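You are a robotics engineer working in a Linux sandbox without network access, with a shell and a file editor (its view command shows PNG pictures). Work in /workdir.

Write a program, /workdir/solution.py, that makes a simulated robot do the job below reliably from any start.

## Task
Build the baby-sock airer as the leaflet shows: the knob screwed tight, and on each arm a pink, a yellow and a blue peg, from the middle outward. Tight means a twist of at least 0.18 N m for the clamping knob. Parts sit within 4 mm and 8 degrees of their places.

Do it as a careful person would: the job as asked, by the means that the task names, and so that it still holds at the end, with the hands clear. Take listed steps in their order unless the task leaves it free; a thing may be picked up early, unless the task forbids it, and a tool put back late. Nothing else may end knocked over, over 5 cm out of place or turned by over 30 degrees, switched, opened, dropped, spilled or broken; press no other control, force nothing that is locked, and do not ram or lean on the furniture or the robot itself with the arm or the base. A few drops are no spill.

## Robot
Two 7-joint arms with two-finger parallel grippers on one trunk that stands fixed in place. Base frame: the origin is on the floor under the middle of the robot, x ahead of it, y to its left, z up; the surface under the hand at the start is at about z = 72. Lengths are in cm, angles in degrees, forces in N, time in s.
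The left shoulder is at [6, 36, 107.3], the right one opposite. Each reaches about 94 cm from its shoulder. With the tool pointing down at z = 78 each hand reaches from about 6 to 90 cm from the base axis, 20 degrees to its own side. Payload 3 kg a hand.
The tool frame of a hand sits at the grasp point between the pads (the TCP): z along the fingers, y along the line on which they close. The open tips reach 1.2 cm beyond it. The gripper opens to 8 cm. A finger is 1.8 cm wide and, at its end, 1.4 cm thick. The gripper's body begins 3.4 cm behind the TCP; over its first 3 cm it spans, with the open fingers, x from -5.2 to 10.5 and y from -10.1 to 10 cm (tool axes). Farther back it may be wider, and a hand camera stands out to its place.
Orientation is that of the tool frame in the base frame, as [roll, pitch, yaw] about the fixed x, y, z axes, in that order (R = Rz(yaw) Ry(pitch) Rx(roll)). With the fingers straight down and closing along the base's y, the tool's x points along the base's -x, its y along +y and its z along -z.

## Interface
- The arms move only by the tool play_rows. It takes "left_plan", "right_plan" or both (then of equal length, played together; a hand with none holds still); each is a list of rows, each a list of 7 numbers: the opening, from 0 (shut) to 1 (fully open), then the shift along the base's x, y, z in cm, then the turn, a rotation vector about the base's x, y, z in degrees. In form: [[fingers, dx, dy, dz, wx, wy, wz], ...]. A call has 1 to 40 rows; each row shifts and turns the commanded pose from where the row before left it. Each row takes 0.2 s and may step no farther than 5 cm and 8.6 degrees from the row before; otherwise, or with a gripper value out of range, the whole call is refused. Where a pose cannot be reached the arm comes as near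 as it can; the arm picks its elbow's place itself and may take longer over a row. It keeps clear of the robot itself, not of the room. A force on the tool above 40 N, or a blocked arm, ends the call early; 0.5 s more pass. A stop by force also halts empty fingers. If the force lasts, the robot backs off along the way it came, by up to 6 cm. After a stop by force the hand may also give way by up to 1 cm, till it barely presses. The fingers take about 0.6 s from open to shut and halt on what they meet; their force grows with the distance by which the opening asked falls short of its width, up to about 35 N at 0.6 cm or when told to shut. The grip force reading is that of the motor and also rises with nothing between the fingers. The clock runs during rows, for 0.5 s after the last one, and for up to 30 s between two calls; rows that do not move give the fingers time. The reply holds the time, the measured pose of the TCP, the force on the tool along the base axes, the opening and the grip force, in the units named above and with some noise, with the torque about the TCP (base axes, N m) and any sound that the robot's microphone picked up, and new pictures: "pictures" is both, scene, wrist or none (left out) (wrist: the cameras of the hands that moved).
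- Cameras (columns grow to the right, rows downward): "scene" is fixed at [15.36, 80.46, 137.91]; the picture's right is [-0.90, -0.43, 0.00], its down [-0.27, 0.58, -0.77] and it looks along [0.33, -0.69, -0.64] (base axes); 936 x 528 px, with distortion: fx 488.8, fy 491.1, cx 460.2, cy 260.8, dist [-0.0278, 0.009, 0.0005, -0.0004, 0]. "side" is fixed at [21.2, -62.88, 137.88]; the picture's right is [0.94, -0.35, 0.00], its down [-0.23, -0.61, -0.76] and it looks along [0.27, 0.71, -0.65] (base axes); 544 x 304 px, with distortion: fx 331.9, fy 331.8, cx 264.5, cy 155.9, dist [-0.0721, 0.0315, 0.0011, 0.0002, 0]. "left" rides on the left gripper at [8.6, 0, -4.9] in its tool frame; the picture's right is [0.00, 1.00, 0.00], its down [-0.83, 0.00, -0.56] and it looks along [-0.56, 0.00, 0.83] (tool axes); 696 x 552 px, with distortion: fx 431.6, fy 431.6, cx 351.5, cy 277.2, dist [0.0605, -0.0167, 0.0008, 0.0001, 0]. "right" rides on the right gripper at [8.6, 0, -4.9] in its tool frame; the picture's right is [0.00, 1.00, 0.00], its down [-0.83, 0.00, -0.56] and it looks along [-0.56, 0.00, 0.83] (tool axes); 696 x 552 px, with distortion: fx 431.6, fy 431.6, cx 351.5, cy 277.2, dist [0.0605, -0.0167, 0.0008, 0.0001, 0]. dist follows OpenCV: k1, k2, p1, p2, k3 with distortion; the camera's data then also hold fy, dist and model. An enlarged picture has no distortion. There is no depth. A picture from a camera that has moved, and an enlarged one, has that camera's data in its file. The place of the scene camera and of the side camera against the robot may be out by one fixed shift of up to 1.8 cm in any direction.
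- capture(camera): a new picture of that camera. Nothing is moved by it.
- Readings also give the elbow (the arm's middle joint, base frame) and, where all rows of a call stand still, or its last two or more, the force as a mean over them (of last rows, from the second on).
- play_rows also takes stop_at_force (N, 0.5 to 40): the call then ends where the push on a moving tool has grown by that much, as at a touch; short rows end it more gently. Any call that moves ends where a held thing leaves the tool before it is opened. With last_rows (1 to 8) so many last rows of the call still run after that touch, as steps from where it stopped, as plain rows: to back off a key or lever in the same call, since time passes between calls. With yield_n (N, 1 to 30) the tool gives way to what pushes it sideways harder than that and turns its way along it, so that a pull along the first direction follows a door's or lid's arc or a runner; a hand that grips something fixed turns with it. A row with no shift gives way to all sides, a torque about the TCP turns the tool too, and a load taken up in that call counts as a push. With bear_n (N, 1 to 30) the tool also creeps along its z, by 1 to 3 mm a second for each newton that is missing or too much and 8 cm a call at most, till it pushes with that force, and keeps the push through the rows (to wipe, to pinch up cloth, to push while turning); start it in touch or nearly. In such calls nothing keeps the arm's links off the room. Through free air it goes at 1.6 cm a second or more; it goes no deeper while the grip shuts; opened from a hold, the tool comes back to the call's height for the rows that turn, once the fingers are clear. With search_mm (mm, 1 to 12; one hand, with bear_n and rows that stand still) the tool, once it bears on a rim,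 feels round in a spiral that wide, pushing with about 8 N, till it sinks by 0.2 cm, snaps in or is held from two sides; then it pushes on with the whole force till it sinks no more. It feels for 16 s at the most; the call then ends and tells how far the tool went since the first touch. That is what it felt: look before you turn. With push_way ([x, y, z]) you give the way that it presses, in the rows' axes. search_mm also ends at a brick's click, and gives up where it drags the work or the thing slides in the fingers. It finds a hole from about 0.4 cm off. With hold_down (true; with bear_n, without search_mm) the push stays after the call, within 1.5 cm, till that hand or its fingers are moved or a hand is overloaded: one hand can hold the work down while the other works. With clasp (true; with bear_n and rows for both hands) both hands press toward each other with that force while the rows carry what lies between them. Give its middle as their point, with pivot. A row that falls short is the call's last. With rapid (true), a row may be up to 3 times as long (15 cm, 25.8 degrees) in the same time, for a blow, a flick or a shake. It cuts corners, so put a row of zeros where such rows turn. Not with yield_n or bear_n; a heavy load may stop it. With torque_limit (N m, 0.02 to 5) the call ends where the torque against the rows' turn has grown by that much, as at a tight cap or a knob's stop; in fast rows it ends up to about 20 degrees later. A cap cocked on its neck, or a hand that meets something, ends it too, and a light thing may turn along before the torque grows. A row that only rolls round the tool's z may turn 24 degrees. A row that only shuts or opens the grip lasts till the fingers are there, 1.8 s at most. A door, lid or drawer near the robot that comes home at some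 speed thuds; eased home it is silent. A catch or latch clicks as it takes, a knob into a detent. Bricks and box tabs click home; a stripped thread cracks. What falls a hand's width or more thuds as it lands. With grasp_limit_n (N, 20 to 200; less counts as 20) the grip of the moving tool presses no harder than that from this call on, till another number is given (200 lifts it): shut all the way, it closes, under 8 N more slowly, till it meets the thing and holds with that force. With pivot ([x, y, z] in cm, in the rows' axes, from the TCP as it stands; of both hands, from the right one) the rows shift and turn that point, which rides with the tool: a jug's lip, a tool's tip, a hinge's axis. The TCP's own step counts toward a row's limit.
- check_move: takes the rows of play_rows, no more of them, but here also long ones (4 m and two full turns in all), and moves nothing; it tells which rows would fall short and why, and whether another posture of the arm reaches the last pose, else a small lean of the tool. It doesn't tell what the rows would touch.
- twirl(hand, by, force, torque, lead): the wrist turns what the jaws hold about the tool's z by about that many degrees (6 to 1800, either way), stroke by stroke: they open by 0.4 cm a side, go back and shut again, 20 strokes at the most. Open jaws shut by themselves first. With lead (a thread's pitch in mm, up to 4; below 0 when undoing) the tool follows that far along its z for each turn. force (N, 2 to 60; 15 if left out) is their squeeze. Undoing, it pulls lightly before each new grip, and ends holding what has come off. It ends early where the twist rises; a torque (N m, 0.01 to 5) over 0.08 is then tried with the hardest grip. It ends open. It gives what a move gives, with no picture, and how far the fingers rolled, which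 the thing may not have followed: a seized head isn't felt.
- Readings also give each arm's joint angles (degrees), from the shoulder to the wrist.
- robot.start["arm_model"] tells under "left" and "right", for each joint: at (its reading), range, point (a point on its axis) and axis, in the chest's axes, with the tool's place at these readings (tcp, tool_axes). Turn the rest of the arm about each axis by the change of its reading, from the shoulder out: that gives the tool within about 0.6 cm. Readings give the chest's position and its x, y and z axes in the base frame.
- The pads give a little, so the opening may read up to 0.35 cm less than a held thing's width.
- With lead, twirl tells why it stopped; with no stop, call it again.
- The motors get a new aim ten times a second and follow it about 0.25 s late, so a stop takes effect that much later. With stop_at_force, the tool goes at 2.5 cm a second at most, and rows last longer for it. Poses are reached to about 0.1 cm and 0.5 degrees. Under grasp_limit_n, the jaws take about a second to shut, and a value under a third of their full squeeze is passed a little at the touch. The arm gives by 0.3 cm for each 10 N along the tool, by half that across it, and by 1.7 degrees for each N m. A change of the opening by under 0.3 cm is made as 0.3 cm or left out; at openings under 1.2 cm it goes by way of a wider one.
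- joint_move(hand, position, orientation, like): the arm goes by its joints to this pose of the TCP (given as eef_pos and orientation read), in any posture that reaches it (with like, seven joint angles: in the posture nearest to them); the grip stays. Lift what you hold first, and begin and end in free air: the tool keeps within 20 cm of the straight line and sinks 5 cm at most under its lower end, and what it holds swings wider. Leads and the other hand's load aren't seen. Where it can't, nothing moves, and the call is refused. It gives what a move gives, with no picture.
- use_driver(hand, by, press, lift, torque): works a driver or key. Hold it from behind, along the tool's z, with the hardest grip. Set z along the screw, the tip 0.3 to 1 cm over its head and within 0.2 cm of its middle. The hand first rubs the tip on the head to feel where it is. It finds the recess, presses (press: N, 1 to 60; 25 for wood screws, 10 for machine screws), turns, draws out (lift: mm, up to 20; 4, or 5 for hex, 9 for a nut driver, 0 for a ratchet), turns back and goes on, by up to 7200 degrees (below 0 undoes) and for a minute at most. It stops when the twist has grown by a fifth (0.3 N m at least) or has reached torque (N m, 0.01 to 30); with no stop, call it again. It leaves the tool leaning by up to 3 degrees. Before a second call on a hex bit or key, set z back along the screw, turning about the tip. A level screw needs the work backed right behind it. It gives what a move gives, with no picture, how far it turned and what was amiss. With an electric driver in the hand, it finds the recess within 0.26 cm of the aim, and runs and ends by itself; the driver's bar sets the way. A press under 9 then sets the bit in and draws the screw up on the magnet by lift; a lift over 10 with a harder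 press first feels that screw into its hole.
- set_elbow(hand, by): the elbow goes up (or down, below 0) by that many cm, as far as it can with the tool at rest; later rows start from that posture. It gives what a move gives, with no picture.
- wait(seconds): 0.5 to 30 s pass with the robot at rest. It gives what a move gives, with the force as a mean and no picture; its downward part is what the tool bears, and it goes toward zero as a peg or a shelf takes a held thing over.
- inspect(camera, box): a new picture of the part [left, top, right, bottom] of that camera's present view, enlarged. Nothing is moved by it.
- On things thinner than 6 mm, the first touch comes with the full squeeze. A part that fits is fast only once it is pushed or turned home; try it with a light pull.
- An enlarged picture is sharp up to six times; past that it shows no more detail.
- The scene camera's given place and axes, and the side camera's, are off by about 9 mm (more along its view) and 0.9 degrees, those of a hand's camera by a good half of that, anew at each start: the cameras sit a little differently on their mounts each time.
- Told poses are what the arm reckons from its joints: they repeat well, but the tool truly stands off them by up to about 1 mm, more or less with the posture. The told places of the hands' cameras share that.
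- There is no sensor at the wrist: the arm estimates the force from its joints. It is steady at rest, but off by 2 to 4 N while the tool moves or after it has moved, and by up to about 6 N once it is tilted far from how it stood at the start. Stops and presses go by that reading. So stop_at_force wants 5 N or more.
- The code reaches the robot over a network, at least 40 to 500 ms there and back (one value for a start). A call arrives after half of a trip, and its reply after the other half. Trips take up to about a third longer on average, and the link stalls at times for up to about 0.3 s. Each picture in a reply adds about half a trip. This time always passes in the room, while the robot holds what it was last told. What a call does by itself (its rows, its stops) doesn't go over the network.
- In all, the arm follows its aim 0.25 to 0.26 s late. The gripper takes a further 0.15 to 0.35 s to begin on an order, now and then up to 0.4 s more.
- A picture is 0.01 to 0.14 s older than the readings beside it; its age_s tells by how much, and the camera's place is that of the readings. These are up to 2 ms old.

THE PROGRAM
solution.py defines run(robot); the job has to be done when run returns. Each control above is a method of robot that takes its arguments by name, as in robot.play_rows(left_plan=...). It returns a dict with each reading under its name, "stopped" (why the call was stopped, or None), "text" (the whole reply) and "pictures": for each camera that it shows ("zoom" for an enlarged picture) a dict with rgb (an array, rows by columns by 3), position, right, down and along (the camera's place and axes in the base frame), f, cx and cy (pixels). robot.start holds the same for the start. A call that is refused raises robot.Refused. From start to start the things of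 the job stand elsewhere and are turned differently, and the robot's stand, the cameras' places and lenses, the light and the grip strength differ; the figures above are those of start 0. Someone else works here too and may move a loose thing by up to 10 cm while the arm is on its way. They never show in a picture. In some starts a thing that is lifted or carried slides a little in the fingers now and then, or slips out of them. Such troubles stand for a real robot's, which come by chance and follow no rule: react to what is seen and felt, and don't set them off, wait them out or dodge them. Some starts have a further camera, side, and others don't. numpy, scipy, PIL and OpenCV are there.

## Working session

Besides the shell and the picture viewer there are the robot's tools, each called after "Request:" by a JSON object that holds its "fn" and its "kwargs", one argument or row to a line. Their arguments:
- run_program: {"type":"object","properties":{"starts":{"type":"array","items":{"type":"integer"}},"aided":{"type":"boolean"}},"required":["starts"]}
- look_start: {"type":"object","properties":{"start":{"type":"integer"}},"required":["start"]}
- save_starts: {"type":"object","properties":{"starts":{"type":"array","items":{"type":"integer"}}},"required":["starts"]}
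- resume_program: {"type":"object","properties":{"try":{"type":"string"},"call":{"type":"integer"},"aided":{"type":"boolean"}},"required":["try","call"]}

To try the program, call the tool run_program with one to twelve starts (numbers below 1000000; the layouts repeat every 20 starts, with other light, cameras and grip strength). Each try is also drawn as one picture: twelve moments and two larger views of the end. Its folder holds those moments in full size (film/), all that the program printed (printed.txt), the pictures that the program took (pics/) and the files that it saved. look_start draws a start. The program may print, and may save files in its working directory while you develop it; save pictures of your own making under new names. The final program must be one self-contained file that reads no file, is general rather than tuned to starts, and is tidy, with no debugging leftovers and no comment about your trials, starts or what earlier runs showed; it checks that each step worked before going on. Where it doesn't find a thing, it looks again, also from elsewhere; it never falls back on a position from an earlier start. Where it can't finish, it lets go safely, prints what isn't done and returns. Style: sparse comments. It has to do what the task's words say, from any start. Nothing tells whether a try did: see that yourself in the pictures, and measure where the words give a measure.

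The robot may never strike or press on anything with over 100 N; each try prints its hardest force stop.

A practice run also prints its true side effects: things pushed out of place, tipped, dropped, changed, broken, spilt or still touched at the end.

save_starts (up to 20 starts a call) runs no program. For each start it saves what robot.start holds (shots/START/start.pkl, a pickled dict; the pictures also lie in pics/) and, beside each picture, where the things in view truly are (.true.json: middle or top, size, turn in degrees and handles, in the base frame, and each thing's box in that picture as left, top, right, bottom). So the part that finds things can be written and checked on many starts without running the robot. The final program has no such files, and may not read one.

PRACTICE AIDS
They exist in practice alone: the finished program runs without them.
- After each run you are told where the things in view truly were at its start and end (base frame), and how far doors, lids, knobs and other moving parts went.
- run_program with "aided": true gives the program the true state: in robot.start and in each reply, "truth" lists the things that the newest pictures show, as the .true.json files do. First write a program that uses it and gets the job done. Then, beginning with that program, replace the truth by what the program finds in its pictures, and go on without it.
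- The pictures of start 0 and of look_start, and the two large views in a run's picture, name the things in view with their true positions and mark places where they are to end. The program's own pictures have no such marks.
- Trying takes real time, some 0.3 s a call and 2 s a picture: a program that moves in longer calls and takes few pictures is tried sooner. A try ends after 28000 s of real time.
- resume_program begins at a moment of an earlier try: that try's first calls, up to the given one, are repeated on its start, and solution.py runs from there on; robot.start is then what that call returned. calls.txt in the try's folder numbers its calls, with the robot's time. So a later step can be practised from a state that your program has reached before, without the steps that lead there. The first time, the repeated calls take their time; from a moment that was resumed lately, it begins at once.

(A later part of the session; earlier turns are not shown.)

```bash
cd /workdir; cat src/30_vision.py src/40_kin.py
```

```text
# ------------------------------------------------------------------ vision

class View:
    """An undistorted picture and the pose of the camera that took it."""

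    def __init__(self, picture, mount=np.eye(4)):
        rgb, self.f = np.ascontiguousarray(picture["rgb"]), picture["f"]
        self.centre = np.array([picture["cx"], picture["cy"]], float) - 0.5
        if "dist" in picture:
            lens = np.diag([self.f, picture.get("fy", self.f), 1.0])
            lens[:2, 2] = self.centre
            ideal = lens.copy()
            ideal[1, 1] = self.f
            rgb = cv2.undistort(rgb, lens, np.array(picture["dist"], float), None, ideal)
        self.rgb = rgb
        self.size = np.array(rgb.shape[1::-1])
        axes = np.c_[picture["right"], picture["down"], picture["along"]]
        self.told = shift(*picture["position"])
        self.told[:3, :3] = Rotation.from_matrix(axes).as_matrix()
        self.pose = self.told @ mount
        self.blurs, self.fields, self.masks = {}, {}, {}

    def blurred(self, sigma):
        if sigma not in self.blurs:
            self.blurs[sigma] = cv2.GaussianBlur(self.rgb.astype(np.float32), (0, 0), sigma)
        return self.blurs[sigma]

    def pixels(self, local):
        return local[..., :2] / np.maximum(local[..., 2:], 0.1) * self.f + self.centre

    def project(self, points):
        return self.pixels(apply(inv(self.pose), points))

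    def inside(self, uv, margin=3):
        return ((uv >= margin) & (uv < self.size - 1 - margin)).all(-1)

    def at_height(self, uv, z):
        ray = self.pose[:3, :3] @ np.r_[(uv - self.centre) / self.f, 1]
        return self.pose[:3, 3] + ray * (z - self.pose[2, 3]) / min(ray[2], -1e-3)

    def sample(self, uv, sigma):
        grid = np.float32(uv).reshape(len(uv), -1, 2)
        values = cv2.remap(self.blurred(sigma), grid, None, cv2.INTER_LINEAR,
                           borderMode=cv2.BORDER_REPLICATE)
        return values.reshape(*uv.shape[:-1], 3)

    def unhidden(self, points, screens):
        clear = np.ones(len(points), bool)
        for shape, pose in screens:
            back = inv(pose)
            clear[clear] = ~shape.hides(apply(back, points[clear]), apply(back, self.pose[:3, 3]))
        return clear


class Trace:
    """The edges of one shape that a view should show, and what it shows there."""

    def __init__(self, view, shape, local, screens=(), most=None):
        self.view = view
        eye = inv(local)[:3, 3]
        points, shown = shape.contour(eye)
        if most:
            shown &= np.arange(len(shown)) * 0.618034 % 1 < most / max(shown.sum(), 1)
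        shown &= view.inside(view.pixels(apply(local, points)))
        shown[shown] = ~shape.hides(points[shown], eye)
        shown[shown] = view.unhidden(apply(view.pose @ local, points[shown]), screens)
        self.index = np.flatnonzero(shown)
        self.points = points[shown]
        self.uv = view.pixels(apply(local, self.points))
        ahead = view.pixels(apply(local, self.points + 0.01 * shape.along[shown]))
        self.along = unit(ahead - self.uv)
        self.across = self.along[:, ::-1] * [1, -1]
        self.scale = view.f / max(apply(local, shape.middle)[2], 5.0)

    def measure(self, reach):
        """Find up to four edges across each sample, within reach (cm)."""
        count = len(self.uv)
        self.found, self.weight = np.zeros((count, 4)), np.zeros((count, 4))
        if not count:
            return
        step = max(1, round(reach * self.scale / 14))
        half = max(4, int(reach * self.scale / step)) + 2
        across = np.arange(-half, half + 1)[:, None, None] * step * self.across[:, None, None]
        along = np.arange(-2, 3)[:, None] * max(1.5, step * 0.7) * self.along[:, None, None]
        profile = self.view.sample(self.uv[:, None, None] + across + along, 0.7 * step).mean(2)
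        slope = norm(profile[:, 2:] - profile[:, :-2], axis=2)
        left, mid, right = slope[:, :-2], slope[:, 1:-1], slope[:, 2:]
        contrast = mid * 170 / (profile[:, 2:-2].mean(2) + 50)
        peak = np.where((mid >= left) & (mid > right) & (contrast > 6), contrast, 0)
        # Sharpening leaves weak echoes beside a strong edge.
        peak[peak < 0.3 * cv2.dilate(peak, np.ones((1, 9 if step == 1 else 3), np.uint8))] = 0
        fine = (left - right) / (2 * np.minimum(left + right - 2 * mid, -1e-6))
        place = (np.arange(2 - half, half - 1) + np.clip(fine, -0.5, 0.5)) * step
        best = np.argsort(-peak, axis=1)[:, :4]
        strength = np.take_along_axis(peak, best, 1)
        self.found = np.take_along_axis(place, best, 1)
        self.weight = strength / (strength + 12)

    def travel(self, local):
        return ((self.view.pixels(apply(local, self.points)) - self.uv) * self.across).sum(1)

    def misses(self, local, width):
        """Distance (cm) to the likeliest edge of each sample, and the trust in it."""
        miss = (self.travel(local)[:, None] - self.found) / self.scale
        width = max(width, 0.8 / self.scale)
        trust = self.weight / (1 + (miss / width) ** 2) ** 2
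        rows, best = np.arange(len(miss)), trust.argmax(1)
        return miss[rows, best], trust[rows, best]

    def hits(self, local):
        miss = np.abs(self.travel(local)[:, None] - self.found)
        return ((miss < max(1.3, 0.04 * self.scale)) & (self.weight > 0)).any(1)


def solve(pairs, locate, sigma, reach):
    """Fit parameters, with prior spread sigma about 0, to edges in pictures.

    pairs lists (view, shape, screens); locate maps the parameters to the pose
    of each shape in its camera. Returns the parameters, their covariance, and
    for each pair which of its edge samples were found.
    """
    sigma = np.asarray(sigma, float)
    x, prior = np.zeros(len(sigma)), np.diag(sigma ** -2.0)
    stages = [r for r in (1.2, 0.8, 0.5, 0.3, 0.2) if r < reach]
    for r in [reach] + stages + [0.12, 0.08]:
        traces = [Trace(v, s, local, screens) for (v, s, screens), local in zip(pairs, locate(x))]
        for trace in traces:
            trace.measure(r)
        jacobian = np.array([
            np.concatenate([t.travel(local) / t.scale for t, local in zip(traces, locate(x + d))])
            for d in np.eye(len(x)) * 1e-3]).T / 1e-3
        for width in r * np.array([0.7, 0.7, 0.5, 0.5, 0.35, 0.35]):
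            both = [t.misses(local, width) for t, local in zip(traces, locate(x))]
            miss, trust = (np.concatenate(column) for column in zip(*both))
            weighted = jacobian.T * trust / max(1.5 * width, 0.04) ** 2
            normal = weighted @ jacobian + prior
            x = x - np.linalg.solve(normal, weighted @ miss + prior @ x)
    return x, inv(normal), [t.hits(local) for t, local in zip(traces, locate(x))]


class Fit:
    def __init__(self, pose, hits, spread):
        self.pose, self.count, self.spread = pose, len(hits), spread
        self.share = hits.sum() / max(len(hits), 25)


def fit(views, shape, pose, sigma, reach, screens=(), pivot=None):
    """The pose near this one that best explains the edges in the views."""
    pivot = apply(pose, shape.middle if pivot is None else pivot)

    def locate(x):
        errors = np.vstack([np.zeros(3), x[6:].reshape(-1, 3)])
        return [inv(view.pose) @ shift(*error) @ nudge(pose, x, pivot) for view, error in zip(views, errors)]

    pairs = [(view, shape, [*view.fingers, *screens]) for view in views]
    x, cov, hits = solve(pairs, locate, [*sigma] + [0.02] * 3 * (len(views) - 1), reach)
    return Fit(nudge(pose, x, pivot), np.concatenate(hits), np.sqrt(np.diag(cov)))


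def edge_directions(view, sigma):
    """Per pixel, the doubled angle of the edge near it, as a vector."""
    if sigma not in view.fields:
        picture = np.log(view.blurred(max(0.8, sigma * 0.6)) + 40)
        gx, gy = (cv2.Sobel(picture, -1, *d, scale=1 / 8) for d in ((1, 0), (0, 1)))
        field = np.dstack([(gx * gx - gy * gy).sum(2), (2 * gx * gy).sum(2), (gx * gx + gy * gy).sum(2)])
        field = cv2.GaussianBlur(field / (np.sqrt(field[..., 2:]) + 1e-4), (0, 0), sigma)
        view.fields[sigma] = field[..., :2] / (field[..., 2:] + 0.05 / sigma)
    return view.fields[sigma]


def match(view, shape, pose, offsets, screens, colour):
    """How well the shape matches the picture at each offset from the pose."""
    local = inv(view.pose) @ pose
    trace = Trace(view, shape, local, [*view.fingers, *screens], most=130)
    if len(trace.uv) < 12:
        return np.zeros(len(offsets))
    moves = np.float32(offsets @ view.pose[:3, :3])[:, None]

    def read(image, points):
        uv = np.float32(view.pixels(np.float32(apply(local, points)) + moves))
        return cv2.remap(image, uv, None, cv2.INTER_NEAREST).reshape(len(moves), -1)

    field = edge_directions(view, 1.3 ** max(0, round(np.log(0.13 * trace.scale) / np.log(1.3))))
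    nx, ny = trace.across.T
    wanted = np.float32(np.c_[nx * nx - ny * ny, 2 * nx * ny]).ravel()
    scores = read(field, trace.points) @ wanted / (len(nx) + 12)
    if colour in (*PALETTE, "white"):
        scores *= np.minimum(1, 0.2 + read(np.uint8(colour_mask(view, colour)), shape.probes).mean(1))
    return scores


def square(radius, step=0.25, heights=(0,)):
    steps = np.arange(-round(radius / step), round(radius / step) + 1) * step
    return np.array(list(itertools.product(steps, steps, heights)))


def sweep(views, shape, poses, offsets, screens=(), keep=3, colour=None):
    """Try each pose at each offset; return those that match best."""
    ranked = []
    for pose in poses:
        scores = np.mean([match(view, shape, pose, offsets, screens, colour) for view in views], axis=0)
        ranked.append((scores.max(), shift(*offsets[scores.argmax()]) @ pose))
    ranked.sort(key=lambda entry: -entry[0])
    kept = []
    for score, pose in ranked:
        if score < 0.1 or len(kept) == keep:
            break
        if all(norm(apply(pose, shape.corners) - apply(p, shape.corners), axis=1).max() > 0.7 for p in kept):
            kept.append(pose)
    return kept


# Colours as (log red/green, log blue/green), less those of the table's wood.
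PALETTE = {"wood": (0, 0), "neutral": (-0.21, 0.41), "green": (-0.48, 0.32),
           "pink": (0.2, 0.5), "yellow": (-0.05, -0.43), "blue": (-0.6, 0.68)}


def tones(view):
    level = np.log(view.blurred(1.4) + 6)
    return np.dstack([level[..., 0] - level[..., 1], level[..., 2] - level[..., 1], level[..., 1]])


def wood_tone(view):
    tone = tones(view).reshape(-1, 3)
    wooden = (tone[:, 0] > 0.03) & (tone[:, 0] - tone[:, 1] > 0.45)
    return np.median(tone[wooden] if wooden.any() else tone, axis=0), wooden.mean()


def colour_mask(view, colour):
    if not view.masks:
        own, share = wood_tone(view)
        tone = tones(view) - (own if share > 0.25 else view.hand.wood)
        labels = np.argmin([norm(tone[..., :2] - c, axis=2) for c in PALETTE.values()], axis=0)
        view.masks = {name: labels == i for i, name in enumerate(PALETTE)}
        view.masks["metal"] = view.masks["neutral"]
        view.masks["white"] = view.masks["neutral"] & (tone[..., 2] > 0.15)
        view.masks["yellow"] |= view.masks["wood"] & (tone[..., 1] < -0.1) & (tone[..., 0] < -0.05)
    return view.masks[colour]


def colour_share(views, colour, points, screens=()):
    """The share of the points, as far as they show, that have this colour."""
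    hits = []
    for view in views:
        uv = view.project(points)
        u, v = uv[view.inside(uv) & view.unhidden(points, [*view.fingers, *screens])].round().astype(int).T
        hits += list(colour_mask(view, colour)[v, u])
    return np.mean(hits) if hits else 0.0


# -------------------------------------------------------------- kinematics

class Kinematics:
    """The arm's joints, for many postures at once; angles in degrees."""

    def __init__(self, model, chest):
        self.rest = np.array(model["at"], float)
        self.low, self.high = np.array(model["range"], float).T
        self.points = apply(chest, model["point"])
        self.axes = unit(np.array(model["axis"]) @ chest[:3, :3].T)
        tool = shift(*model["tcp"])
        tool[:3, :3] = Rotation.from_matrix(np.transpose(model["tool_axes"])).as_matrix()
        self.tool = chest @ tool
        self.shoulder = self.points[0]

    def forward(self, joints):
        pose = np.tile(np.eye(4), (len(joints), 1, 1))
        points, axes = [], []
        for point, axis, angle in zip(self.points, self.axes, np.radians(joints - self.rest).T):
            points.append(pose[:, :3, :3] @ point + pose[:, :3, 3])
            axes.append(pose[:, :3, :3] @ axis)
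            link = np.tile(np.eye(4), (len(joints), 1, 1))
            link[:, :3, :3] = Rotation.from_rotvec(angle[:, None] * axis).as_matrix()
            link[:, :3, 3] = point - link[:, :3, :3] @ point
            pose = pose @ link
        return pose @ self.tool, np.stack(points, 1), np.stack(axes, 1)

    def seed(self, goals):
        """Elbow-up postures that face the goals."""
        def bearing(v):
            return np.degrees(np.arctan2(v[..., 1], v[..., 0]))

        swing = bearing(goals[:, :3, 3] - self.shoulder) - bearing(self.tool[:3, 3] - self.shoulder)
        spin = goals[:, :3, :3] @ self.tool[:3, :3].T
        yaw = np.degrees(np.arctan2(spin[:, 1, 0] - spin[:, 0, 1], spin[:, 0, 0] + spin[:, 1, 1]))
        joints = np.tile(self.rest, (len(goals), 1))
        joints[:, 0] += swing * np.sign(self.axes[0, 2])
        middle = (self.low[6] + self.high[6]) / 2
        joints[:, 6] = middle + wrap(joints[:, 6] + (yaw - swing) * np.sign(self.axes[6, 2]) - middle)
        return joints

    def inverse(self, goals):
        """Elbow-up postures for the goals, and how awkward each is (inf: no way)."""
        goals = np.reshape(goals, (-1, 4, 4))
        joints = self.seed(goals)
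        for i in range(28):
            pose, points, axes = self.forward(joints)
            spin = Rotation.from_matrix(goals[:, :3, :3] @ pose[:, :3, :3].transpose(0, 2, 1))
            miss = np.c_[goals[:, :3, 3] - pose[:, :3, 3], 30 * spin.as_rotvec()]
            rates = np.concatenate([np.cross(axes, pose[:, None, :3, 3] - points), 30 * axes], 2)
            wish = np.zeros_like(joints)
            wish[:, 2] = -np.radians(joints[:, 2]) * (0.6 if i < 20 else 0)
            rest = miss - np.einsum("nj,njk->nk", wish, rates)
            gram = rates.transpose(0, 2, 1) @ rates + 0.5 * np.eye(6)
            step = wish + (rates @ np.linalg.solve(gram, rest[..., None]))[..., 0]
            joints = joints + np.degrees(step) / np.maximum(1, np.abs(step).max(1, keepdims=True) / 0.3)
            joints[:, 3] = np.clip(joints[:, 3], 32, 200)
        room = np.minimum(joints - self.low, self.high - joints) - (5, 5, 5, -8, 10, 8, 12)
        cost = np.maximum(0, 1 - room / 20).sum(1)
        cost += np.maximum(0, joints[:, 3] - 169) * 0.8 + np.maximum(0, 70 - joints[:, 3]) * 0.12
        cost[(room.min(1) < 0) | (joints[:, 3] < 44) | (norm(miss, axis=1) > 0.1)] = np.inf
        return joints, cost

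    def reaches(self, goals):
        return np.isfinite(self.inverse(goals)[1]).all()
```

```bash
cd /workdir; cat src/50_hand.py src/60_parts.py src/70_world.py
```

```text
# ------------------------------------------------------------------- hands

DOWN = np.diag([-1.0, 1.0, -1.0, 1.0])
CAMERA = shift(8.6, 0.0, -4.875) @ turn(y=-34.22) @ turn(z=90)
ROW_SHIFT, ROW_TURN = 4.8, 8.3


class Setback(Exception):
    """A step did not work and has to be tried again."""


def shell(x, y, z, spacing):
    axes = [np.linspace(a, b, int((b - a) / spacing) + 2) for a, b in (x, y, z)]
    points = np.array(list(itertools.product(*axes)))
    return points[((points == points.min(0)) | (points == points.max(0))).any(1)]


FINGER_POINTS = np.vstack([shell((-0.9, 0.9), (0, 1.45), (-0.6, 1.2), 0.5),
                           shell((-1.0, 1.0), (1.2, 2.1), (-1.5, -1.2), 0.8),
                           shell((-1.1, 1.1), (1.3, 2.65), (-3.4, -1.8), 0.8)])
BODY_BOXES = [((-2.1, 2.1), (-10.1, 10.1), (-7, -3.4)), ((-3.1, 3.1), (-10.5, 10.5), (-10.5, -7)),
              ((-5.2, -2.5), (-2.2, 2.2), (-8.8, -4.45)), ((3.0, 7.0), (-0.6, 0.6), (-10.3, -6.5)),
              ((6.8, 10.5), (-1.6, 1.6), (-8, -3.6)), ((-4.4, 4.4), (-9.8, 9.8), (-15, -10.8)),
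              ((-5, 5), (-5, 5), (-28, -16))]
BODY_POINTS = np.vstack([shell(*box, 1.4 if box[2][1] > -10 else 2.4) for box in BODY_BOXES])
WRIST_POINTS = unit(shell((-1, 1), (-1, 1), (-1, 1), 0.4)) * (7.5, 7.5, 5.5)


def rows_between(start, goal, yaw=0.0, pace=ROW_SHIFT):
    """Poses, a row apart, that also turn by yaw about the vertical on the way."""
    unturned = nudge(goal, np.r_[0, 0, 0, 0, 0, -yaw])
    step = gap(start, unturned)
    count = int(max(norm(step[:3]) / pace, norm(step[3:] + yaw * EZ) / ROW_TURN) * 1.01) + 1
    return [nudge(nudge(start, step * s), np.r_[0, 0, 0, 0, 0, yaw * s])
            for s in np.arange(1, count + 1) / count]


class Hand:
    def __init__(self, robot, name):
        self.robot, self.name = robot, name
        self.side = 1 if name == "left" else -1
        self.arm = Kinematics(robot.start["arm_model"][name], shift(*robot.start["chest position"]))
        self.mount, self.wood = np.eye(4), None
        self.other = self.holds = None
        self.read(robot.start)
        self.aim, self.opening = self.pose, min(self.width, 8.0)

    def read(self, reply):
        def reading(key):
            return np.array(reply[f"{self.name}_{key}"], float)

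        self.pose = shift(*reading("eef_pos"))
        self.pose[:3, :3] = Rotation.from_euler("xyz", reading("orientation"), degrees=True).as_matrix()
        self.joints, self.force = reading("joint angles"), reading("ft_force")
        self.torque, self.width = reading("torque"), float(reading("gripper_width"))

    def call(self, control, **arguments):
        try:
            reply = getattr(self.robot, control)(**arguments)
        except self.robot.Refused as refusal:
            raise Setback(f"the robot refused a move ({refusal})") from refusal
        for hand in (self, self.other):
            hand.read(reply)
            lag = gap(hand.pose, hand.aim)
            if norm(lag[:3]) > 0.3 or norm(lag[3:]) > 1.2 or (reply["stopped"] and hand is self):
                hand.aim = hand.pose
        dev_call(self, control, arguments, reply)  #DEV
        return reply

    def plan(self, poses):
        rows = []
        for pose in poses:
            rows.append([self.opening / 8, *map(float, gap(self.aim, pose))])
            self.aim = pose
        return {f"{self.name}_plan": rows}

    def follow(self, poses, **options):
        """Play the poses as rows; returns why that was stopped, or None."""
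        for first in range(0, len(poses), 40):
            stopped = self.call("play_rows", **self.plan(poses[first:first + 40]), **options)["stopped"]
            if stopped:
                return stopped
        return None

    def route(self, goal, start=None):
        """A straight way to the goal that turns the way the wrist can."""
        start = self.aim if start is None else start
        joints = self.arm.inverse(goal)[0][0]
        poses = self.arm.forward(np.linspace(self.joints, joints, 9))[0]
        poses[0], poses[-1] = start, goal
        yaw = sum(gap(a, b)[5] for a, b in zip(poses, poses[1:]))
        yaw = yaw if abs(yaw) > 90 else 0.0
        way = rows_between(start, goal, yaw)
        least = min(33, self.radius(start), self.radius(goal))
        if min(map(self.radius, way)) < least - 0.5:
            way = [self.at_radius(p, max(least, self.radius(p))) for p in rows_between(start, goal, yaw, 2.8)]
        return way

    def radius(self, pose):
        return norm(pose[:2, 3] - self.arm.shoulder[:2])

    def at_radius(self, pose, radius):
        return shift(*(pose[:2, 3] - self.arm.shoulder[:2]) * (radius / self.radius(pose) - 1)) @ pose

    def eased(self, height):
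        """A pose above this one that is well within the arm's reach."""
        pose = self.at_radius(self.aim, np.clip(self.radius(self.aim), 36, 68))
        return shift(z=max(0, height - pose[2, 3])) @ pose

    def crossing(self, pose):
        """The cost of working this far over on the other hand's side."""
        return max(0.0, -pose[1, 3] * self.side - 12) / 8

    def grip(self, opening):
        self.opening = float(np.clip(opening, 0, 8))
        self.follow([self.aim])

    def fingers(self, pose=None):
        pose = self.pose if pose is None else pose
        return [(FINGER, pose @ turn(z=a) @ shift(y=self.width / 2)) for a in (0, 180)]

    def body(self, pose):
        """Points on the hand and on the wrist's joint, which stands out toward the elbow."""
        towards = unit(apply(inv(pose), self.arm.shoulder + 25 * EZ) * (1, 1, 0))
        return apply(pose, np.vstack([BODY_POINTS, WRIST_POINTS + 8.8 * towards - 20.7 * EZ]))

    def look(self, points=None):
        """A picture from this hand, enlarged to frame the points."""
        lens = self.robot.start["pictures"][self.name]
        size = np.array(lens["rgb"].shape[1::-1])
        share = 1.0
        if points is not None:
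            local = apply(inv(self.pose @ CAMERA @ self.mount), points)
            uv = local[:, :2] / np.maximum(local[:, 2:], 1) * lens["f"] + (lens["cx"], lens["cy"])
            low, high = np.clip(uv.min(0) - 30, 0, size), np.clip(uv.max(0) + 30, 0, size)
            share = max(0.3, *((high - low) / size))
        if share < 0.85:
            corner = np.clip((low + high - size * share) / 2, 0, size * (1 - share))
            box = [int(v) for v in (*corner, *(corner + size * share))]
            picture = self.robot.inspect(camera=self.name, box=box)["pictures"]["zoom"]
        else:
            picture = self.robot.capture(camera=self.name)["pictures"][self.name]
        view = View(picture, self.mount)
        self.pose = view.told @ inv(CAMERA)
        view.hand, view.width, view.fingers = self, self.width, self.fingers()
        dev_look(self, view, picture)  #DEV
        return view

    def viewpoint(self, target, distance, yaw=0.0, lean=30.0):
        """The tool pose from which the camera faces the target."""
        camera = turn(z=yaw) @ turn(y=lean) @ DOWN @ CAMERA
        camera[:3, 3] = target - distance * unit(camera[:3, 2] - 0.1 * camera[:3, 1])
        return camera @ inv(CAMERA)


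# ------------------------------------------------------------------- parts

class Kind:
    """What is known of a sort of part.

    sites: where the fingers can take it, as (point, width, how far beyond the
    TCP the point lies, [(bearing of the closing line, cost)]).
    height: how high it stands over the table when it is laid out.
    falls: how else it may come to lie.
    """

    def __init__(self, name, shape, colour, period, height, sites=(), falls=()):
        self.name, self.shape, self.colour = name, shape, colour
        self.period, self.height, self.sites, self.falls = period, height, sites, falls
        self.match = 0.55 if colour == "metal" else 0.66

    def yaws(self, period):
        size = (self.shape.high - self.shape.low)[:3 if period == 360 else 2].max()
        return np.arange(0, period, min(12, 80 / size)) if period else [0.0]

    def resting(self):
        """The poses in which it can lie on the plane z = 0, round the origin."""
        for rest in (np.eye(4), *self.falls):
            pose = rest @ shift(*-self.shape.middle)
            pose = shift(z=-apply(pose, self.shape.points)[:, 2].min()) @ pose
            for yaw in self.yaws(self.period if abs(rest[2, 2]) > 0.99 else 360):
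                yield turn(z=yaw) @ pose

    def grasps(self, leans):
        for point, width, depth, bearings in self.sites:
            for (bearing, cost), flip, lean in itertools.product(bearings, (0, 180), leans):
                pose = shift(*point) @ turn(z=bearing + flip) @ turn(y=lean) @ DOWN @ shift(z=-depth)
                yield pose, width, cost + 1.5 * (self.shape is ARM and flip > 0)


class Part:
    """A thing on the table; its pose is kept relative to what carries it."""

    def __init__(self, kind, pose):
        self.kind, self.shape, self.name = kind, kind.shape, kind.name
        self.carrier, self.local = None, pose
        self.seated = self.lost = False
        self.width, self.tried = 0.0, []

    @property
    def pose(self):
        return self.carrier.pose @ self.local if self.carrier else self.local

    @pose.setter
    def pose(self, pose):
        self.local = inv(self.carrier.pose) @ pose if self.carrier else pose

    @property
    def middle(self):
        return apply(self.pose, self.shape.middle)

    def attach(self, carrier):
        pose = self.pose
        self.carrier = carrier
        self.pose = pose


ANY_WAY = [(b, 0) for b in range(0, 180, 30)]
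SQUARE = [(0, 0), (90, 0)]
PEG_WAYS = [(0, 0), (30, 1), (-30, 1), (50, 2), (-50, 2), (70, 3), (-70, 3), (90, 3)]
KINDS = {kind.name: kind for kind in [
    Kind("foot", FOOT, "green", 90, 0),
    Kind("dish", DISH, "white", 0, TRAY_FLOOR, [((0, 0, 0.75), 5.4, 0.97, ANY_WAY)]),
    Kind("mast", MAST, "metal", 90, TRAY_FLOOR, [((0, 0, 13.75), 1.4, 0.3, SQUARE)], [turn(y=88)]),
    Kind("hub", HUB, "green", 90, TRAY_FLOOR, [((0, 0, 1.5), 5.9, 0.55, SQUARE)], [turn(y=90)]),
    Kind("arm", ARM, "white", 360, RAIL_TOP, [((5.35, 0, 0.55), 2.8, 0.5, [(0, 0)])],
         [turn(x=90), turn(x=-90), turn(x=180)]),
    Kind("knob", KNOB, "green", 0, TRAY_FLOOR, [((0, 0, 1.35), 3.0, 0.55, ANY_WAY)], [turn(y=111), turn(y=180)]),
    *[Kind(f"{colour} peg", PEG, colour, 0, RACK_TOP, [((0, 0, 0.72), 2.2, 0.8, PEG_WAYS)],
           [turn(y=85), turn(x=85), turn(x=180)]) for colour in SLOTS],
]}
NEEDED = {name: 4 if kind.shape in (ARM, PEG) else 1 for name, kind in KINDS.items()}


# ------------------------------------------------------------- the table top

class Table:
    """Where everything is, and what the pictures say about it."""

    def __init__(self):
        self.height = 72.0
        self.parts = []
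        self.rack = None

    def named(self, name):
        return [part for part in self.parts if part.name == name]

    def solids(self, without=()):
        found = [(p.shape, p.pose) for p in self.parts if p not in without and not p.lost]
        return found if self.rack is None else found + [(RACK, self.rack)]

    def screens(self, view, shape, pose, without=()):
        """What may stand between the camera and this shape."""
        middle, eye = apply(pose, shape.middle), view.pose[:3, 3]
        reach = norm(shape.high - shape.low) / 2
        sight = np.linspace(middle, eye, 20)
        near = []
        for other, where in self.solids(without):
            local = apply(inv(where), sight)
            if norm(local - np.clip(local, other.low, other.high), axis=1).min() < reach + 1:
                near.append((other, where))
        return near

    def clearance(self, points, without=()):
        least = points[:, 2].min() - self.height
        for shape, pose in self.solids(without):
            local = apply(inv(pose), points)
            local = local[((local > shape.low - 3) & (local < shape.high + 3)).all(1)]
            if len(local):
                least = min(least, shape.distance(local).min())
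        return least

    def refit(self, view, part, sigma, offsets, variants=(), pivot=None):
        """Fit the part where it should be, and where a sweep of it and its variants puts it."""
        shape, screens = part.shape, self.screens(view, part.shape, part.pose, [part])
        result = fit([view], shape, part.pose, sigma, 0.3, screens, pivot)
        if result.share < 0.9:
            for pose in [result.pose] + sweep([view], shape, [part.pose, *variants], offsets, screens):
                other = fit([view], shape, pose, sigma, 0.3, screens, pivot)
                if other.share > result.share + 0.03:
                    result = other
        dev_fit(view, part.name, part.shape, part.pose, result, screens)  #DEV
        return result

    def anchors(self, view, kind, height):
        """Groups of table points near which a part of this kind may lie."""
        size = np.sort(kind.shape.high - kind.shape.low)
        scale = view.f / (view.pose[2, 3] - height)
        mask = np.uint8(colour_mask(view, kind.colour))
        for part in self.parts:
            if part.kind.colour == kind.colour and not part.lost and not (part.shape is FOOT and part.seated):
                outline = cv2.convexHull(np.int32(view.project(apply(part.pose, part.shape.points)).clip(-9e3, 9e3)))
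                for thickness in (-1, int(0.8 * scale) + 1):
                    cv2.drawContours(mask, [outline], 0, 0, thickness)
        mask = cv2.morphologyEx(mask, cv2.MORPH_OPEN, np.ones((3, 3), np.uint8))
        for outline in cv2.findContours(mask, cv2.RETR_EXTERNAL, cv2.CHAIN_APPROX_SIMPLE)[0]:
            if cv2.contourArea(outline) < 0.05 * size[0] * size[1] * scale ** 2:
                continue
            flat = np.float32([view.at_height(uv, height)[:2] for uv in cv2.convexHull(outline)[:, 0]])
            centre, sides, _ = cv2.minAreaRect(flat)
            if max(sides) < 0.28 * size[2]:
                continue
            points = [centre]
            if max(sides) > size[2] + 4:
                grid = itertools.product(*(np.arange(max(a, -90), min(b, 90) + 2, 4.0)
                                           for a, b in zip(flat.min(0), flat.max(0))))
                points = [p for p in grid if cv2.pointPolygonTest(flat, tuple(map(float, p)), True) > -1]
            points = [p for p in points if 22 < p[0] < 76 and abs(p[1]) < 80]
            if 0 < len(points) < 40:
                yield points

    def detect(self, view, kind):
        """Upright parts of this kind in the view that are not yet known."""
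        shape, z, found = kind.shape, self.height + kind.height, []
        for points in self.anchors(view, kind, z + shape.middle[2]):
            poses = [shift(*p, z) @ turn(z=yaw) @ shift(*-shape.middle[:2])
                     for p in points for yaw in kind.yaws(kind.period)]
            for pose in sweep([view], shape, poses, square(2.3), colour=kind.colour):
                screens = self.screens(view, shape, pose)
                result = fit([view], shape, pose, (0.5, 0.5, 0.03, 0.7, 0.7, 5), 0.5, screens)
                if result.share > 0.6 and result.count > ENOUGH[shape] * len(shape.points):
                    if colour_share([view], kind.colour, apply(result.pose, shape.inner), screens) > 0.6:
                        found.append(result)
                        dev_fit(view, "detect " + kind.name, shape, pose, result, screens)  #DEV
        return found

    def suspects(self, view, part, everywhere):
        """Poses in which a view from above may show a lost part."""
        kind, z = part.kind, self.height + 0.3
        points = [p for group in self.anchors(view, kind, z + 1) for p in group]
        if everywhere:
            points = [p[:2] for p in view.at_height(view.centre, z) + square(12, 4.0)]
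        points = sorted(points, key=lambda p: norm(p - part.middle[:2]))[:50]
        if not points:
            return []
        spots = np.vstack([np.r_[p, z] + square(2.1, 0.3) for p in points])
        rise = unit(view.pose[:3, 3] - spots)
        poses = list(kind.resting())
        return [pose for lift in (0, 2) for pose in
                sweep([view], part.shape, poses, spots + lift * rise, keep=4, colour=kind.colour)]

    def identify(self, views, part, guesses):
        """The pose of a lost part, from guesses that match the first of several views."""
        shape, colour = part.shape, part.kind.colour
        screens = self.solids([part])
        leans = [np.zeros(3)] + [apply(turn(z=a), EX * tilt) for a in range(0, 360, 90) for tilt in (9, 18, 30)]
        ranked = []
        for guess in guesses:
            middle = apply(guess, shape.middle)
            length = guess[:3, (shape.high - shape.low).argmax()]
            heading = turn(z=np.degrees(np.arctan2(length[1], length[0])))
            poses = [nudge(guess, np.r_[0, 0, 0, apply(heading, lean)], middle) for lean in leans]
            ray = unit(views[0].pose[:3, 3] - middle)
            offsets = np.vstack([square(0.5) + ray * t for t in np.arange(self.height + 0.4 - middle[2], 8, 0.35)])
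            ranked += sweep(views, shape, poses, offsets, keep=1, colour=colour)
        fits = [fit(views, shape, pose, (0.4, 0.4, 0.4, 6, 6, 6), 0.5, screens)
                for pose in sweep(views, shape, ranked, square(0), screens, 4, colour)]
        for f in fits: [dev_fit(v, "identify " + part.name, shape, f.pose, f, screens) for v in views[:3 if f.share == max(g.share for g in fits) else 0]]; log("  cand", round(f.share, 2), f.count, apply(f.pose, shape.middle), round(tilt_of(f.pose)), round(colour_share(views, colour, apply(f.pose, shape.inner), screens), 2))  #DEV
        fits = [f for f in fits if f.share > 0.58 and f.count > 2 * ENOUGH[shape] * len(shape.points)
                and (shape is MAST or colour_share(views, colour, apply(f.pose, shape.inner), screens) > 0.5)
                and not self.taken(apply(f.pose, shape.inner))]
        return max(fits, key=lambda f: f.share).pose if fits else None

    def explained(self, view, points, part):
        """Whether the view shows another part of the same kind at these points."""
        for other in self.named(part.name):
            if not other.lost:
                outline = cv2.convexHull(np.float32(view.project(apply(other.pose, other.shape.points))))
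                if np.mean([cv2.pointPolygonTest(outline, tuple(uv), False) > 0 for uv in view.project(points)]) > 0.7:
                    return True
        return False

    def covered(self, point):
        """Whether a known part stands on this point of the table."""
        return any(norm(part.middle[:2] - point[:2]) < (part.shape.high - part.shape.low)[:2].min() / 2
                   for part in self.parts if not part.lost)

    def taken(self, points):
        """Whether the points lie in a known part."""
        return any((shape.distance(apply(inv(pose), points)) < 0).mean() > 0.1 for shape, pose in self.solids())

    def add(self, name, pose):
        if name in self.missing() and not self.taken(apply(pose, KINDS[name].shape.inner)):
            self.parts.append(Part(KINDS[name], pose))

    def take_stock(self, views, least):
        for name in ("foot", "dish", "hub", "knob", "arm"):
            if name in self.missing():
                found = [result for view in views for result in self.detect(view, KINDS[name])]
                for result in sorted(found, key=lambda result: -result.share):
                    if result.share > least:
                        self.add(name, result.pose)

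    def missing(self):
        return [name for name, count in NEEDED.items() if len(self.named(name)) < count]

    def find_mast(self, views, around):
        """The mast mirrors the room, so it is told by its edges in several views at once."""
        grid = [np.r_[around[:2] + step, self.height + TRAY_FLOOR]
                for step in itertools.product(np.arange(-24, 25, 4.0), repeat=2) if norm(step) < 25]
        grid = [p for p in grid if not colour_share(views, "wood", p[None]) and not self.covered(p)]
        spots = sweep(views, MAST, [shift(*p) @ turn(z=yaw) for p in grid for yaw in (0, 30, 60)], square(2))
        best, share = None, 0.5
        for spot in spots:
            for pose in sweep(views, MAST, [spot @ turn(z=yaw) for yaw in range(-42, 45, 6)], square(0.5), keep=1):
                fits = [fit([view], MAST, pose, (0.1, 0.1, 0.1, 0.5, 0.5, 3), 0.3) for view in views]
                for view, result in zip(views, fits): dev_fit(view, "detect mast", MAST, pose, result, [])  #DEV
                mean = np.average([f.share for f in fits], weights=[f.count + 1 for f in fits])
                if mean > share:
                    best, share = max(fits, key=lambda f: f.share * f.count).pose, mean
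        if best is not None:
            self.add("mast", best)

    def find_rack(self, views):
        """Fit the rack round the coloured heads, and read which peg hangs in each slot."""
        view, top = views[0], self.height + RACK_TOP
        mask = np.uint8(np.any([colour_mask(view, colour) for colour in ("pink", "blue")], axis=0))
        _, _, sizes, spots = cv2.connectedComponentsWithStats(cv2.erode(mask, np.ones((5, 5), np.uint8)))
        spots = np.array([view.at_height(uv, top + 1) for uv in spots[1:]]).reshape(-1, 3)
        near = norm(spots[:, None] - spots, axis=2) < 16
        if not len(spots):
            return
        spots = spots[near[near.sum(1).argmax()]]
        middle = (spots.min(0) + spots.max(0)) / 2
        poses = [shift(*middle[:2], self.height) @ turn(z=yaw) for yaw in np.arange(-90, 90, 1.5)]
        fits = [fit([view], FULL_RACK, pose, (0.5, 0.5, 0.1, 0.2, 0.2, 3), 0.3)
                for pose in sweep(views, FULL_RACK, sweep([view], FULL_RACK, poses, square(6)), square(4.5))]
        for f in fits: dev_fit(view, "rack", FULL_RACK, f.pose, f, [])  #DEV
        best = max(fits, key=lambda f: f.share, default=None)
        if best and best.share > 0.6:
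            rack = shift(*best.pose[:2, 3], self.height) @ turn(z=yaw_of(best.pose))
            head = np.array(list(itertools.product((-0.4, 0, 0.4), (-0.4, 0, 0.4), (1.3,))))
            for slot in RACK_SLOTS:
                pose = rack @ shift(*slot, RACK_TOP) @ turn(z=90)
                votes = {colour: colour_share(views, colour, apply(pose, head)) for colour in SLOTS}
                colour = max(votes, key=votes.get)
                log("  detect slot", slot, colour, votes[colour])  #DEV
                if votes[colour] > 0.2:
                    self.add(f"{colour} peg", pose)
            beside = sum(apply(inv(rack), arm.middle)[0] for arm in self.named("arm"))
            self.rack = rack @ turn(z=180 * (beside < 0))


ENOUGH = {FOOT: 0.4, DISH: 0.4, HUB: 0.25, KNOB: 0.35, ARM: 0.2, PEG: 0.07, MAST: 0.15}
```

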